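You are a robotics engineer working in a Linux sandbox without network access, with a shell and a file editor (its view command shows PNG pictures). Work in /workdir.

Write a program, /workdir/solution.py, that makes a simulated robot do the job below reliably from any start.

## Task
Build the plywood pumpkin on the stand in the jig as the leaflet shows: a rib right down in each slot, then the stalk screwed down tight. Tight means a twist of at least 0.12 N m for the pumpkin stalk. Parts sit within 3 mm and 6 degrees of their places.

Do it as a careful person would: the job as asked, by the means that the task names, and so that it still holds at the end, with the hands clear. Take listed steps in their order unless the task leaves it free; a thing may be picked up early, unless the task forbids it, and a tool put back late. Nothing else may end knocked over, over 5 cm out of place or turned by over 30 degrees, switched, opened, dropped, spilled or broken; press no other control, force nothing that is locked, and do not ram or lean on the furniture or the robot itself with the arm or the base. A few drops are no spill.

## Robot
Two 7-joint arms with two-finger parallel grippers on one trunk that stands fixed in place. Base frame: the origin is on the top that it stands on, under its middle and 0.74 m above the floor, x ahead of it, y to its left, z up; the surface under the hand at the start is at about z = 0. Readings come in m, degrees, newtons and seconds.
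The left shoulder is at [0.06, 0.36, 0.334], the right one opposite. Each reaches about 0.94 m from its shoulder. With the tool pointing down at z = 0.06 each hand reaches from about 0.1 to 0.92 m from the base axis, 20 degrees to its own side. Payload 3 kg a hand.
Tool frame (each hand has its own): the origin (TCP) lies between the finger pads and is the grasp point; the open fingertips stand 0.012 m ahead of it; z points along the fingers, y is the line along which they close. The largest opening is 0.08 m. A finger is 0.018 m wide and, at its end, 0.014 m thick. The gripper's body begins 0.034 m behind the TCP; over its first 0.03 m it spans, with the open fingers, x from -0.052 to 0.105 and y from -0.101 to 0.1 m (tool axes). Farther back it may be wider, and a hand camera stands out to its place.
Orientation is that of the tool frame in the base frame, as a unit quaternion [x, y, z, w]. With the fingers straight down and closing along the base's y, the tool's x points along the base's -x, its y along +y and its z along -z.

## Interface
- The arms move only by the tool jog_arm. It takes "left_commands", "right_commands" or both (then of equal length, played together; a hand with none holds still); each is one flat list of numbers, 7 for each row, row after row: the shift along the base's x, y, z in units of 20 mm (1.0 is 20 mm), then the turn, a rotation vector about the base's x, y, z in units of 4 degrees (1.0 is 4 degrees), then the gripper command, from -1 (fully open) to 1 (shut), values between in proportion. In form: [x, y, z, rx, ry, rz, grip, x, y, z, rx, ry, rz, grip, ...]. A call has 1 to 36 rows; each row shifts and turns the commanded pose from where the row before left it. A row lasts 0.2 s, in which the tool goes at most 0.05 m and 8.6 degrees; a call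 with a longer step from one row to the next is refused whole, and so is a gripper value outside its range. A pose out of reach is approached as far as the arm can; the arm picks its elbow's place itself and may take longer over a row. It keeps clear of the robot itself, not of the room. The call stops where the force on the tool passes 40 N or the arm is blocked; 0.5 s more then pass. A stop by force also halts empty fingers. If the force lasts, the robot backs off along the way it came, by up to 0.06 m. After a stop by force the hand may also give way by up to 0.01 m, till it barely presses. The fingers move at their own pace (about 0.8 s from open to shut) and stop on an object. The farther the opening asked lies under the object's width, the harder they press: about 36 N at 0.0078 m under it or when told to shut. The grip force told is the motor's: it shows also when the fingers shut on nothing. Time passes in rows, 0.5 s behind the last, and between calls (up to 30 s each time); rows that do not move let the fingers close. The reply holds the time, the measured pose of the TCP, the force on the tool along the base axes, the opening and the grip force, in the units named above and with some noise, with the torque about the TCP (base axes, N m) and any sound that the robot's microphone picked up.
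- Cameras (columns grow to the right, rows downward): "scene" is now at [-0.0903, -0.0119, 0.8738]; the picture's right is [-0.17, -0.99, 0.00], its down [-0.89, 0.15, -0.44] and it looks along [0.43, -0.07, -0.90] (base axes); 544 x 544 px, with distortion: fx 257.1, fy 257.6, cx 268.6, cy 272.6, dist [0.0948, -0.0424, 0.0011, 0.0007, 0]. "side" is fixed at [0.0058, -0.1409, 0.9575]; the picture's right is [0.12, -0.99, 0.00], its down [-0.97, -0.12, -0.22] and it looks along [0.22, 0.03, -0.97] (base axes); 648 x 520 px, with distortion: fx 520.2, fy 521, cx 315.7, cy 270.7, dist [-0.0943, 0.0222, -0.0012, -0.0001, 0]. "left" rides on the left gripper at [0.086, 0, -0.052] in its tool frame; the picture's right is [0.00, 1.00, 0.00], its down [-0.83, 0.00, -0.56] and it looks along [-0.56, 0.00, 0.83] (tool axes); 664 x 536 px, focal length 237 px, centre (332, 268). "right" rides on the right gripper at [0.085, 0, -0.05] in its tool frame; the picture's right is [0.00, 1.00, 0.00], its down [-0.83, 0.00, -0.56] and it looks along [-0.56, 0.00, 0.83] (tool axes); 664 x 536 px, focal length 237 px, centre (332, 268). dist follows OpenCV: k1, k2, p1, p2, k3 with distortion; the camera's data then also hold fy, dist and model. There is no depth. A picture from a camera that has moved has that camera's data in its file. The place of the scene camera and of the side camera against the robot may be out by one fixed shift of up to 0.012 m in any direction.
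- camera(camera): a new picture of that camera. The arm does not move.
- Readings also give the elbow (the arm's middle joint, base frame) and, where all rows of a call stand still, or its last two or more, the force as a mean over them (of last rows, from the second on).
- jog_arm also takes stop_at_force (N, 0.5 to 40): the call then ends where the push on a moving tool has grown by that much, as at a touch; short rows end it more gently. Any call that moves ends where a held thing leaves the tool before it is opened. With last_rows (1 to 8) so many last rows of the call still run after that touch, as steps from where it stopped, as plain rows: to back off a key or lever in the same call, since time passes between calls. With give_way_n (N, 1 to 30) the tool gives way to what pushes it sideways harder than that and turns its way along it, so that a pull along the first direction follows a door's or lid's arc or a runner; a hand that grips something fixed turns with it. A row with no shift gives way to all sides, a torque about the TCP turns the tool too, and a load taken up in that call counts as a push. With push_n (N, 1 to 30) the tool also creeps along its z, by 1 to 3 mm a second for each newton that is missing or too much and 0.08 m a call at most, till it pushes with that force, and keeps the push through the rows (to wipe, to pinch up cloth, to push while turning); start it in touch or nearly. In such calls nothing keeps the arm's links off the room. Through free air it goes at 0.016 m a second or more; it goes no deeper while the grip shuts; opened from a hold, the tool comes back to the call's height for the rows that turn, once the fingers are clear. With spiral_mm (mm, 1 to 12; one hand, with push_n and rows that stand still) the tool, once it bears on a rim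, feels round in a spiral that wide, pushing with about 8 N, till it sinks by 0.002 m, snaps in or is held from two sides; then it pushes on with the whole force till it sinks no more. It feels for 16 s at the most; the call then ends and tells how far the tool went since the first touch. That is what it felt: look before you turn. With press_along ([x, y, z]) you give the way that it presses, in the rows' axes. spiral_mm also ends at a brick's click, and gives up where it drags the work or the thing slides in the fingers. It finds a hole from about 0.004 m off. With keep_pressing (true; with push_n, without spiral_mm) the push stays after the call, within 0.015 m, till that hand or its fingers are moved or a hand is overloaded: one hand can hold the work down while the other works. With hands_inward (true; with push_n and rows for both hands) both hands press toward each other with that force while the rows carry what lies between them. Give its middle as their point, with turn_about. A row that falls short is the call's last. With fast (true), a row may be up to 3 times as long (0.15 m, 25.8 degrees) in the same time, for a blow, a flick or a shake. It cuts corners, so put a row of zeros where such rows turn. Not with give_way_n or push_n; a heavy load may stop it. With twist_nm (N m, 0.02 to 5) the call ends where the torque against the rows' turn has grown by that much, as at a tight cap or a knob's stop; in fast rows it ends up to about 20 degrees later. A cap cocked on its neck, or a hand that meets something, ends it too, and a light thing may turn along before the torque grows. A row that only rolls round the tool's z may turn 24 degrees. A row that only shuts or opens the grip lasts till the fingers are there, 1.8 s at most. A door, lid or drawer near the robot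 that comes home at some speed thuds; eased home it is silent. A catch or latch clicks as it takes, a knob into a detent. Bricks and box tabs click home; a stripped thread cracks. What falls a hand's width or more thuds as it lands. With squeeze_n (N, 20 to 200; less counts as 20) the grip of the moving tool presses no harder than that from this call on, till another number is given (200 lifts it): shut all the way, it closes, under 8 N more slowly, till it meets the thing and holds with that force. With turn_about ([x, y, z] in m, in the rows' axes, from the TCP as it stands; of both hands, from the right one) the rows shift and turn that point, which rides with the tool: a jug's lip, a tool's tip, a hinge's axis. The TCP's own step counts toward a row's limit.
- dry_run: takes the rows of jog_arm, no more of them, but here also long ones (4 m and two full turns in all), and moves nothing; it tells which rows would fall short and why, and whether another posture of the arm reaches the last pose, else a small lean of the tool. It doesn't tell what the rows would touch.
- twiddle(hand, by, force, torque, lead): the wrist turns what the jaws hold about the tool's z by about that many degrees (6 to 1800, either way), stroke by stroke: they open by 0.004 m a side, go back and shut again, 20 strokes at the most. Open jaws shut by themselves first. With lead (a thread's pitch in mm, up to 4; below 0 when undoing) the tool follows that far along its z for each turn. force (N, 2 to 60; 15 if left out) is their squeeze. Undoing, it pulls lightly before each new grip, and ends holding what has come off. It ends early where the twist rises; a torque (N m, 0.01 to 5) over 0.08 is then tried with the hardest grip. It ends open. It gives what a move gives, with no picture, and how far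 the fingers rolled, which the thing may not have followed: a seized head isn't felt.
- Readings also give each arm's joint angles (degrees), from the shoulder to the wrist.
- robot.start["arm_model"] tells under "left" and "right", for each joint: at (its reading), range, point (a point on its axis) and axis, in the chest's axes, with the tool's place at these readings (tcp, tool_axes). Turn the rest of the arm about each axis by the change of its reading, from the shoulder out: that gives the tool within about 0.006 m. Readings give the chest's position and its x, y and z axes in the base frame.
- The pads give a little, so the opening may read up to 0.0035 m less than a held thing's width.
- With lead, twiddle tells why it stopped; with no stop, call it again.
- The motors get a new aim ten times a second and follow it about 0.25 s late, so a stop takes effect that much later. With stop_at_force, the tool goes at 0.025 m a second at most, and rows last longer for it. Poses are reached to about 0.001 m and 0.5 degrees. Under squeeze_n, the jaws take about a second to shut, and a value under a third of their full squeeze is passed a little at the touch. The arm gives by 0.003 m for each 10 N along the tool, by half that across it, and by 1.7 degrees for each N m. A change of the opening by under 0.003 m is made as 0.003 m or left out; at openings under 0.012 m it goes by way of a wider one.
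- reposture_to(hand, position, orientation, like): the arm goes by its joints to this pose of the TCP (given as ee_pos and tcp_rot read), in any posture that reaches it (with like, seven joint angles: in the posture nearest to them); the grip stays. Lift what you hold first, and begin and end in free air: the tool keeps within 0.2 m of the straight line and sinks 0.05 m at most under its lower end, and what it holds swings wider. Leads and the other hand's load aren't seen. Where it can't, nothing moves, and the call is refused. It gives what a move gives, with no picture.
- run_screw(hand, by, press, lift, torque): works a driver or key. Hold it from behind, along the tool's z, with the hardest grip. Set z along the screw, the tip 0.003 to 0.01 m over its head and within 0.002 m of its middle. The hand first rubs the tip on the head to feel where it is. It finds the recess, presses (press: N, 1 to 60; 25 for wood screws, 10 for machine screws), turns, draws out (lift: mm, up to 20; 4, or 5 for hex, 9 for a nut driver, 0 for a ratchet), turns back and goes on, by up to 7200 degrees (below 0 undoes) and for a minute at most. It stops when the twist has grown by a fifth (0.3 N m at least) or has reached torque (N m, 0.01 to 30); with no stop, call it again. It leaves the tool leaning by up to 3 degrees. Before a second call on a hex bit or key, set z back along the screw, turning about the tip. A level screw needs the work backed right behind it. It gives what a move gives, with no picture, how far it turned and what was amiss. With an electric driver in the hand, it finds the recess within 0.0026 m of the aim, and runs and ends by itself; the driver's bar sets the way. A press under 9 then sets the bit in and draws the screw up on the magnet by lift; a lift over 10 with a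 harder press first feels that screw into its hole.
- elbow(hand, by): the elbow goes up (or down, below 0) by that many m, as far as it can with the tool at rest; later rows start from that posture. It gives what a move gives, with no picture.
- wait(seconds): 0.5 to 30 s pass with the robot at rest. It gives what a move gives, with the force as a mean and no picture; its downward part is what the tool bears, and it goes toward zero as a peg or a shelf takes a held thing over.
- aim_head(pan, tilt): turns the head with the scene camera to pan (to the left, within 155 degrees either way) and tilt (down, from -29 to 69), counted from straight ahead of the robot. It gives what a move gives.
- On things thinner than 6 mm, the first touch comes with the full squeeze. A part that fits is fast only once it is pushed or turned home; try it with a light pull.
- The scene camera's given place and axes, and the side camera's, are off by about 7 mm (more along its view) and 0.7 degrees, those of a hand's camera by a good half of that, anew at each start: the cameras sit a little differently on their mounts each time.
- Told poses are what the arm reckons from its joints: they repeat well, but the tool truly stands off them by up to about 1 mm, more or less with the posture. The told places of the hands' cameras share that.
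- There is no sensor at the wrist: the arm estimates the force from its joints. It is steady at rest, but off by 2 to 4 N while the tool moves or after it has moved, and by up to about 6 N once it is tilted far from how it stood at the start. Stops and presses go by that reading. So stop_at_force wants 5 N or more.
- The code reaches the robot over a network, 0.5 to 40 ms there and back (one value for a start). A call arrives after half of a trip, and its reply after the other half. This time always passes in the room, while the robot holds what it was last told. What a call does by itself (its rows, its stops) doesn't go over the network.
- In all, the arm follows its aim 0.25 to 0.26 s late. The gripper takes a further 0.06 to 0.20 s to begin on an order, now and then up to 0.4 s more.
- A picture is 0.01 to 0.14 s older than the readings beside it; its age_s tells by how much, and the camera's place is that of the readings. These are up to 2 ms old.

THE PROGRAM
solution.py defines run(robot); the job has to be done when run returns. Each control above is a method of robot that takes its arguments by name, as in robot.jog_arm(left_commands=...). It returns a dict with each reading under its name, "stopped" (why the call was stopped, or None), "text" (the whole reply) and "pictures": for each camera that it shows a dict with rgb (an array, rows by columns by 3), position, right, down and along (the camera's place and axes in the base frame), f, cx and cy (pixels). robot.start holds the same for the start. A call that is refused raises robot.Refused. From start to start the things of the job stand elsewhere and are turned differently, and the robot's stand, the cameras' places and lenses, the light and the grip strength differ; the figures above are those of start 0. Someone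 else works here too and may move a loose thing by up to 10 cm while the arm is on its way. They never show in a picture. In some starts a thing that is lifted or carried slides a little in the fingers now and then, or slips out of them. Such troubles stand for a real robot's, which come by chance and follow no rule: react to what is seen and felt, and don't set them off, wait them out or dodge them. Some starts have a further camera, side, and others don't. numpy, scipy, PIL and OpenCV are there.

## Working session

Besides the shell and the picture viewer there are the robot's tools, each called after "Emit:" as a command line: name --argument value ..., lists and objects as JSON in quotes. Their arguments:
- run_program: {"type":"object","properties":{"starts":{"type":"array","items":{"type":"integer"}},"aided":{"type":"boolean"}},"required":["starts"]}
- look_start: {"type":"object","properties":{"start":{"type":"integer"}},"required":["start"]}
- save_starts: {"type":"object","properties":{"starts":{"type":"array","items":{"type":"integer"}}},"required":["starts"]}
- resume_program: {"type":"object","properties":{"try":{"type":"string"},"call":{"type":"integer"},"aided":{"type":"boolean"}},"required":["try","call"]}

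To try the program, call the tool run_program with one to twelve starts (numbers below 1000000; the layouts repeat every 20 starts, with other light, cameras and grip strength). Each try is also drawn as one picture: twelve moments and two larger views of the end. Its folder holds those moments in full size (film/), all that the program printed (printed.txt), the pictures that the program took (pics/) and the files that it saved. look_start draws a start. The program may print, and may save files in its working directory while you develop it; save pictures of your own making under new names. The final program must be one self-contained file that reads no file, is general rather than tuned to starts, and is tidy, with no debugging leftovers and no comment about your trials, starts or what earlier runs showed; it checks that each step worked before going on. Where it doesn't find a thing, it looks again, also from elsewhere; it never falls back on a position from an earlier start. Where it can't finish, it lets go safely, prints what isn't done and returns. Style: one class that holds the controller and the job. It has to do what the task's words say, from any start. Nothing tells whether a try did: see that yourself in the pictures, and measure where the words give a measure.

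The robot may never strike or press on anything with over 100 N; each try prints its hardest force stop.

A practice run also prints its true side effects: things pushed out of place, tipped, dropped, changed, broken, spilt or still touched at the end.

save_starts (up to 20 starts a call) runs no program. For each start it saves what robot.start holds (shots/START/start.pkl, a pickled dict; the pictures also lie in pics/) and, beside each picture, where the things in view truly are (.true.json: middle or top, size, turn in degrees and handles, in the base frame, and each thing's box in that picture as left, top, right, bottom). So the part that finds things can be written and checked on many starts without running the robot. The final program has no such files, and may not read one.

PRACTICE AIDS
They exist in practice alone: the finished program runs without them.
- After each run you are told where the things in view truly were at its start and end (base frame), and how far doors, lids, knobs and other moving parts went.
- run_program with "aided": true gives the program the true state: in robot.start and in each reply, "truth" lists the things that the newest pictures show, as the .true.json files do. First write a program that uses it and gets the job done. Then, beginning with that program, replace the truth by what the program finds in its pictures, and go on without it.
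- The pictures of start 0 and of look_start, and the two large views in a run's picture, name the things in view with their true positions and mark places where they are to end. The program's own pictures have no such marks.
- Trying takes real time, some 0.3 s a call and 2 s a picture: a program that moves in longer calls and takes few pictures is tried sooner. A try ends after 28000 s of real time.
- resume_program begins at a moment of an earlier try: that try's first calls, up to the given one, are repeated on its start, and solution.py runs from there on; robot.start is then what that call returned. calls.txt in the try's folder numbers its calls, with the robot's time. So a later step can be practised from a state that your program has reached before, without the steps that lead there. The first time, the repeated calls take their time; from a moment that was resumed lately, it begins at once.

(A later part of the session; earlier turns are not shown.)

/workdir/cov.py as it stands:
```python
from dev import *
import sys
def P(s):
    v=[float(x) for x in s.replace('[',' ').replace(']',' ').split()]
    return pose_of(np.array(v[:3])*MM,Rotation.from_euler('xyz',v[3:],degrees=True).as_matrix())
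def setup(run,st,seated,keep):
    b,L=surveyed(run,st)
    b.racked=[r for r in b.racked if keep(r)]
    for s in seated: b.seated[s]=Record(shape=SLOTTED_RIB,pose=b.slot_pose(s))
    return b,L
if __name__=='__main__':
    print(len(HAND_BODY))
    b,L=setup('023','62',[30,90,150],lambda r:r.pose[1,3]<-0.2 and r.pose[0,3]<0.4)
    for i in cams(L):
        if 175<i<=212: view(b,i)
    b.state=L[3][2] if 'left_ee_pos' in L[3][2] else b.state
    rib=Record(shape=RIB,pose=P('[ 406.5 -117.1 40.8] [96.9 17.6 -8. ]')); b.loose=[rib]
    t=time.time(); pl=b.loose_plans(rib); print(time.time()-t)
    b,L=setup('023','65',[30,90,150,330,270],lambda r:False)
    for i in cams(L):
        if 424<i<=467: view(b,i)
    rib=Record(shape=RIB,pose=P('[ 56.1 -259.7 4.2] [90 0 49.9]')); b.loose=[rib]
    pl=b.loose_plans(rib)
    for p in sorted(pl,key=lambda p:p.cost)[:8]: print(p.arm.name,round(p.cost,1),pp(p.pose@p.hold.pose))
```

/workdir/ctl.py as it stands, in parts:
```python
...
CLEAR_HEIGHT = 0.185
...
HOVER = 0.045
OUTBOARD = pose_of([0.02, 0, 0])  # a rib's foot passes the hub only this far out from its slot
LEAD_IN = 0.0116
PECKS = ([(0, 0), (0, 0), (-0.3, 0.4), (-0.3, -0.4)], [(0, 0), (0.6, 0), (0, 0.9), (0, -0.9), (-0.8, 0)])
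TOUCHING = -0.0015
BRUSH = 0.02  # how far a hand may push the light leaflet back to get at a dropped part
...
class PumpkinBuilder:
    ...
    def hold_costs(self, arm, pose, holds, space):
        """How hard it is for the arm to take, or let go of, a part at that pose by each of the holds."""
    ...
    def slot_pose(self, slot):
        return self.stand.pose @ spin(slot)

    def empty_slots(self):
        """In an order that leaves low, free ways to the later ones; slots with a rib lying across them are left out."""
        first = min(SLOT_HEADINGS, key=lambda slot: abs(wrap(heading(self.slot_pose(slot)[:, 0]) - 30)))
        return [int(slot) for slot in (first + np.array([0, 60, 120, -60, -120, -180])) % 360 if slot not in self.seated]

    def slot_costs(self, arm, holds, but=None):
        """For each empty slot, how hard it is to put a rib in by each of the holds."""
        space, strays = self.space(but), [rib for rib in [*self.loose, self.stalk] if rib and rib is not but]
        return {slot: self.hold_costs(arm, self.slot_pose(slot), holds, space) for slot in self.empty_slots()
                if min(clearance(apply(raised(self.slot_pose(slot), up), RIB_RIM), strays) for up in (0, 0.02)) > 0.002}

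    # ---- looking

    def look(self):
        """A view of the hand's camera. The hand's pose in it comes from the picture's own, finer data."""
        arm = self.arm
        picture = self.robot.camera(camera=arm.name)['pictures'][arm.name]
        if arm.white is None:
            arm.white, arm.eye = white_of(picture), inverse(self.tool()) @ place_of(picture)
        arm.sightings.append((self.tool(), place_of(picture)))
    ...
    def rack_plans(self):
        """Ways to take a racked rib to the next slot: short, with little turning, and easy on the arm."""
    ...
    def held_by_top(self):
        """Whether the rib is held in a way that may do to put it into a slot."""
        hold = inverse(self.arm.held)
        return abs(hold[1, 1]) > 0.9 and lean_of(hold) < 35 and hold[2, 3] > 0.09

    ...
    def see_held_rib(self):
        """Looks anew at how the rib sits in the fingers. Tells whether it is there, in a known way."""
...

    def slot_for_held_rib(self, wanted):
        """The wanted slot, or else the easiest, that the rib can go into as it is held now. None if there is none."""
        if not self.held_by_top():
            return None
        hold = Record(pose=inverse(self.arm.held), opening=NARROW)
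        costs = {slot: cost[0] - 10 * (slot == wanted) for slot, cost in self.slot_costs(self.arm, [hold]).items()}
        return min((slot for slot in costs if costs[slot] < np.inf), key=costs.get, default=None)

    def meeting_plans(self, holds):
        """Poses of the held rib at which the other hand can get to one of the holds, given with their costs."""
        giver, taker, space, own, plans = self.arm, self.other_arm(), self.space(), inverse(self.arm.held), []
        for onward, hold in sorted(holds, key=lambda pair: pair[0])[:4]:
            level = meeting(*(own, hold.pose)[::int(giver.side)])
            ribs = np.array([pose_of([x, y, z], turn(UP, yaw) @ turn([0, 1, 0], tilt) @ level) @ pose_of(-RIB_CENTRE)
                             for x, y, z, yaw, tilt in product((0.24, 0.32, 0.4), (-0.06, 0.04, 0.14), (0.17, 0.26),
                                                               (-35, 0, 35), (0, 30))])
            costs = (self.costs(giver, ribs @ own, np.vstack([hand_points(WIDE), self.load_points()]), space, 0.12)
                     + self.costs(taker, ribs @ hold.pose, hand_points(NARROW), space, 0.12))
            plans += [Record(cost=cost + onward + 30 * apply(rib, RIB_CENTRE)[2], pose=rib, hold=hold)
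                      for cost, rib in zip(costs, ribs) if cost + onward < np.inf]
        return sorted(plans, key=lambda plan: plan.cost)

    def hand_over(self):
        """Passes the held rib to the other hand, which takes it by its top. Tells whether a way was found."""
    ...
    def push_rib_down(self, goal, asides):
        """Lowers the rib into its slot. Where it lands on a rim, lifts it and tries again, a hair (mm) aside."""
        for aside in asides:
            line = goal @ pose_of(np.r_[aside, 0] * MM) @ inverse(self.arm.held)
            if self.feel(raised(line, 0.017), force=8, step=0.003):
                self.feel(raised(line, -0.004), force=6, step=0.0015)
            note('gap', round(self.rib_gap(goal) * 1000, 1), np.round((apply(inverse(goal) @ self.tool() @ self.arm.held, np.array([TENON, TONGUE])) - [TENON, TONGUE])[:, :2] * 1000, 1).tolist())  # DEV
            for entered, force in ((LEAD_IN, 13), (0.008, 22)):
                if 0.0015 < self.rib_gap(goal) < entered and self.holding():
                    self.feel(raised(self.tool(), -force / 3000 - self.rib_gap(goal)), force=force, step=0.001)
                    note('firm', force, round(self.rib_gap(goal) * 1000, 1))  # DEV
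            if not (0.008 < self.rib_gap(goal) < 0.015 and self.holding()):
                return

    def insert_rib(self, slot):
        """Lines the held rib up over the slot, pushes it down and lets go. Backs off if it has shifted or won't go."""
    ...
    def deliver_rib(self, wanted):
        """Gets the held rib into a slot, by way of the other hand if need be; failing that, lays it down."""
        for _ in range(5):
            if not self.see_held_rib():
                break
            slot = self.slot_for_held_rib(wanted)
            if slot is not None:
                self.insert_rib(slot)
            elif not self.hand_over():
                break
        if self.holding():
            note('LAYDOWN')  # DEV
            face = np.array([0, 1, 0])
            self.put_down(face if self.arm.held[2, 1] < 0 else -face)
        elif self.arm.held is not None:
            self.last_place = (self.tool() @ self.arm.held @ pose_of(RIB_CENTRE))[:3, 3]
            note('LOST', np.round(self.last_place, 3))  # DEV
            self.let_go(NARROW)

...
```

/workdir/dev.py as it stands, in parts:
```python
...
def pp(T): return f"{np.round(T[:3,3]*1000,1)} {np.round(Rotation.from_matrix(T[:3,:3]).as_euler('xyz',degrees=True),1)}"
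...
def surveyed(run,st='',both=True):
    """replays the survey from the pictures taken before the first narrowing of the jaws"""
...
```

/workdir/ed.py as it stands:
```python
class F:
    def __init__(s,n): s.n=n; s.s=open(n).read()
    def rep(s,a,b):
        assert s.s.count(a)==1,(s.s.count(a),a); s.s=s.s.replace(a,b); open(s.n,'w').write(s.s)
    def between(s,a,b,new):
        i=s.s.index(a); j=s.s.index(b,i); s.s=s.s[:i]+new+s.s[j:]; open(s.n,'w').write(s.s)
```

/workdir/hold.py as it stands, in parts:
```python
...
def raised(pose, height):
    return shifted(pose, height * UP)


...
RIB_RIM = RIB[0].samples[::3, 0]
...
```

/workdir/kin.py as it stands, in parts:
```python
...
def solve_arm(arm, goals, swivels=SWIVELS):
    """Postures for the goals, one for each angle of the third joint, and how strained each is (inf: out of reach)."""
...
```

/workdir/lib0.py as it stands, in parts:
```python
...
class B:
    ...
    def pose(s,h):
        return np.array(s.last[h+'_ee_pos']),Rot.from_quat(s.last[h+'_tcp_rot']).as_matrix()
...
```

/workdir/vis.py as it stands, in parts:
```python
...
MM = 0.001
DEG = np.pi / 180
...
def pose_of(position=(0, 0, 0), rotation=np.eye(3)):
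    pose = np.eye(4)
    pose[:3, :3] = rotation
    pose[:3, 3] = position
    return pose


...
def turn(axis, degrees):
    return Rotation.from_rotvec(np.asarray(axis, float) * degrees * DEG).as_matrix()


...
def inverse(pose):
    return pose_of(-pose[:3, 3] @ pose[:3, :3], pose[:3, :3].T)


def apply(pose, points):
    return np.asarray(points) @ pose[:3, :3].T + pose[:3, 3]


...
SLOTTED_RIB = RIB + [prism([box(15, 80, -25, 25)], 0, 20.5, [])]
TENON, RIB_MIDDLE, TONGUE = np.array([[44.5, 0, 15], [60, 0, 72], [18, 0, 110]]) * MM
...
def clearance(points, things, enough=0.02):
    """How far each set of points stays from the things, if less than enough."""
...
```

View /workdir/v/a.png

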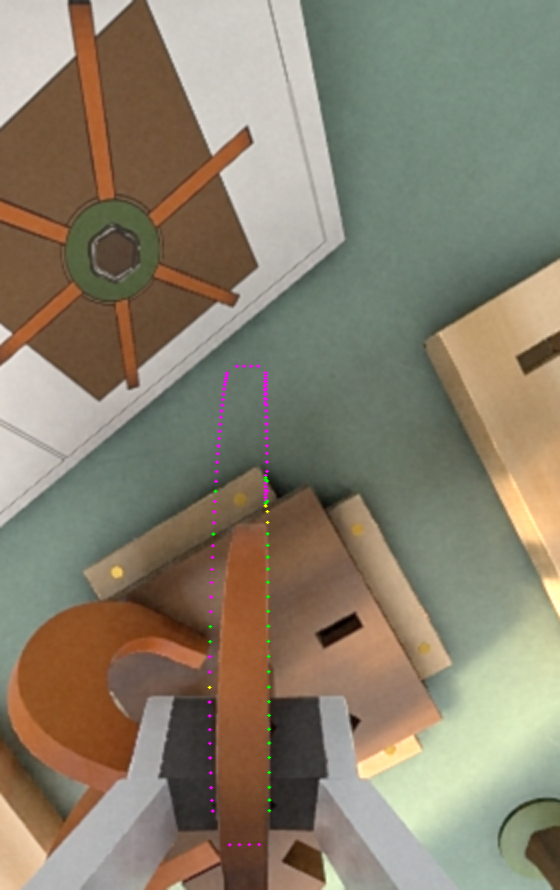

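```bash
cd /workdir && python - <<'E'
from ed import F
c=F('ctl.py')
c.between("PECKS = (","TOUCHING =",'''# Rounds of tries at a slot, in mm: the tenon outward, the tongue outward, and both sideways.
PECKS = ([(0, 0, 0), (0, 0, 0), (-0.3, -0.3, 0.4), (-0.3, -0.3, -0.4)],
         [(0, 0, 0), (0.6, 0.8, 0), (0, 0.3, 0.9), (0, 0.3, -0.9), (-0.8, 0, 0)],
         [(1.5, 1.6, 0), (0, 1.6, 0), (3, 2, 0), (-1.6, 1.2, 0), (-3, 1, 0)])
''')
c.rep('''        for aside in asides:
            line = goal @ pose_of(np.r_[aside, 0] * MM) @ inverse(self.arm.held)
''','''        for tenon, tongue, sideways in asides:
            tilt = turn([0, 1, 0], (tongue - tenon) * MM / (TONGUE - TENON)[2] / DEG)
            line = goal @ pose_of(TENON + [tenon * MM, sideways * MM, 0], tilt) @ pose_of(-TENON) @ inverse(self.arm.held)
''')
c.rep("lifts it and tries again, a hair (mm) aside.","lifts it and tries again, a hair aside.")
c.between("    def slot_costs","    # ---- looking",'''    def slot_costs(self, arm, holds, but=None):
        """For each empty slot that no stray part lies across, how hard it is to put a rib in by each of the holds."""
        space, strays, costs = self.space(but), [part for part in [*self.loose, self.stalk] if part and part is not but], {}
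        for slot in self.empty_slots():
            goal = self.slot_pose(slot)
            if min(clearance(apply(raised(goal, up), RIB_RIM), strays) for up in (0, 0.02)) > 0.002:
                route = [raised(goal, CLEAR_HEIGHT) @ OUTBOARD, raised(goal, HOVER) @ OUTBOARD, goal]
                strain = solve_arm(arm, np.array([pose @ hold.pose for pose in route for hold in holds]))[1]
                awkward = np.isinf(strain.reshape(len(route), len(holds), -1).max(0).min(1))
                costs[slot] = self.hold_costs(arm, goal, holds, space) + 40 * awkward
        return costs

''')
c.rep('''"""In an order that leaves low, free ways to the later ones; slots with a rib lying across them are left out."""''','''"""In an order that leaves low, free ways to the later ones."""''')
c.between("    def slot_for_held_rib","    def meeting_plans",'''    def slot_for_held_rib(self, wanted, missed):
        """The wanted slot, or else the easiest, that the rib can go into as it is held now. None if there is none."""
        if not self.held_by_top():
            return None
        hold = Record(pose=inverse(self.arm.held), opening=NARROW)
        costs = {slot: cost[0] - 10 * (slot == wanted) + 6 * missed.count(slot)
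                 for slot, cost in self.slot_costs(self.arm, [hold]).items()}
        return min((slot for slot in costs if costs[slot] < np.inf), key=costs.get, default=None)

''')
c.rep('''        for _ in range(5):
            if not self.see_held_rib():
                break
            slot = self.slot_for_held_rib(wanted)
            if slot is not None:
                self.insert_rib(slot)
            elif not self.hand_over():
                break
''','''        missed = []
        for _ in range(7):
            if not self.see_held_rib():
                break
            slot = self.slot_for_held_rib(wanted, missed) if len(missed) < 3 else None
            missed = [] if slot is None else missed + [slot]
            if slot is not None:
                self.insert_rib(slot)
            elif not self.hand_over():
                break
''')
E
cat > t1.py <<'E'
from why import *
for st in ('79','68','60'):
    b,L=surveyed('026',st)
    for k in range(6):
        t=time.time(); p=min(b.rack_plans(),key=lambda p:p.cost)
        print(st,p.arm.name,p.slot,round(p.cost,1),pp(p.pose@p.hold.pose),round(time.time()-t,1))
        b.arm=p.arm; b.racked=[r for r in b.racked if r is not p.part]; b.seated[p.slot]=Record(shape=SLOTTED_RIB,pose=b.slot_pose(p.slot))
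E
python t1.py 2>&1 | grep -v "^    [^d]" | cut -c1-200; for s in 79 68; do grep -A0 "plan " runs/026_start$s/trace.txt | head -6 | cut -c1-60; done
```

```text
79 right 30 20.0 [429.   10.2 100.9] [179.9  -0.1 -89.9] 10.0
79 right 90 14.4 [364.   10.1 101. ] [179.9  -0.1 -90. ] 8.0
79 left 150 22.1 [299.    9.9 101.1] [179.9  -0.1 -89.9] 6.1
79 left 330 20.7 [ 364.5 -380.1  100.9] [-179.9    0.1   90.2] 4.5
79 left 270 15.9 [ 299.5 -380.2  101.1] [-179.9    0.    90.2] 2.9
79 left 210 25.7 [ 429.6 -370.   113.8] [-179.9    7.1   90. ] 1.4
68 right 30 20.0 [379.4  59.7 100.8] [-180.    -0.1  -90.1] 9.5
68 right 90 14.4 [314.4  59.7 100.8] [180.   -0.1 -90.1] 8.0
68 right 150 22.3 [249.4  59.7 100.8] [180.   -0.1 -90. ] 6.6
68 left 330 21.0 [ 379.3 -330.3  101.1] [-180.     0.2   89.9] 5.1
68 left 270 14.1 [ 314.4 -330.5  101.1] [-180.     0.    90.1] 2.9
68 left 210 31.7 [ 249.3 -330.4  101.2] [-180.     0.1   90.1] 1.4
60 right 30 20.0 [429.7  60.6 100.9] [180.   -0.  -89.9] 10.2
60 right 90 14.1 [364.6  60.4 101. ] [-180.   -0.  -90.] 8.5
60 right 150 20.8 [299.6  60.4 100.9] [-180.    -0.1  -90. ] 6.6
60 right 330 20.5 [ 430.1 -330.1  100.7] [-179.9   -0.2   90.2] 5.1
60 left 270 15.2 [ 364.9 -330.1  100.9] [180.    0.1  90.2] 3.0
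60 left 210 20.0 [ 299.9 -330.1  101.1] [180.    0.   90.1] 1.4
    plan right 20.0 hold [ 59.   0. 101.] [180.   0. 180.] 0
--
    plan right 14.4 hold [ 59.   0. 101.] [180.   0. 180.] 0
--
    plan right 22.4 hold [ 59.   0. 101.] [180.   0. 180.] 0
--
    plan right 20.0 hold [ 59.   0. 101.] [180.   0. 180.] 0
--
    plan right 14.5 hold [ 59.   0. 101.] [180.   0. 180.] 0
--
    plan right 22.4 hold [ 59.   0. 101.] [180.   0. 180.] 0
--
```

```bash
cd /workdir && ls && cat mk.sh && wc -l vis.py kin.py hold.py ctl.py
```

```text
armerr.pkl
ba.py
cov.py
cov0.pkl
cov1.pkl
cov2.py
cov3.py
cov4.py
ctl.py
d0.npy
dev.py
drop.py
ed.py
ex1.py
ex2.py
ex3.py
ex4.py
ex5.py
ex6.py
ex7.py
ex8.py
ex8b.py
ex9.py
foot.py
geo.py
hold.py
keep
kin.py
lib0.py
mk.sh
mkex8.py
old_ctl1.py
old_ctl2.py
old_vis2.py
pics
r1.py
refine.py
res.py
runs
shapes.py
shots
show.py
solution.py
start0
t1.py
t10.py
t11.py
t12.py
t13.py
t14.py
t15.py
t16.py
t17.py
t18.py
t19.py
t2.py
t20.py
t21.py
t22.py
t23.py
t24.py
t25.py
t26.py
t27.py
t28.py
t29.py
t3.py
t30.py
t31.py
t32.py
t33.py
t34.py
t35.py
t36.py
t4.py
t5.py
t6.py
t7.py
t8.py
t9.py
th.npy
tq.sh
tr.sh
tr2.sh
v
vis.py
why.py
x.py
#!/bin/sh
# mk.sh dev [extra.py] | final
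cd /workdir
if [ "$1" = final ]; then cat vis.py kin.py hold.py ctl.py | grep -v '# DEV$' > solution.py; else cat vis.py kin.py hold.py ctl.py $2 foot.py > solution.py; fi
python -c "import solution" && wc -l solution.py
   767 vis.py
    79 kin.py
   137 hold.py
  1061 ctl.py
  2044 total
```

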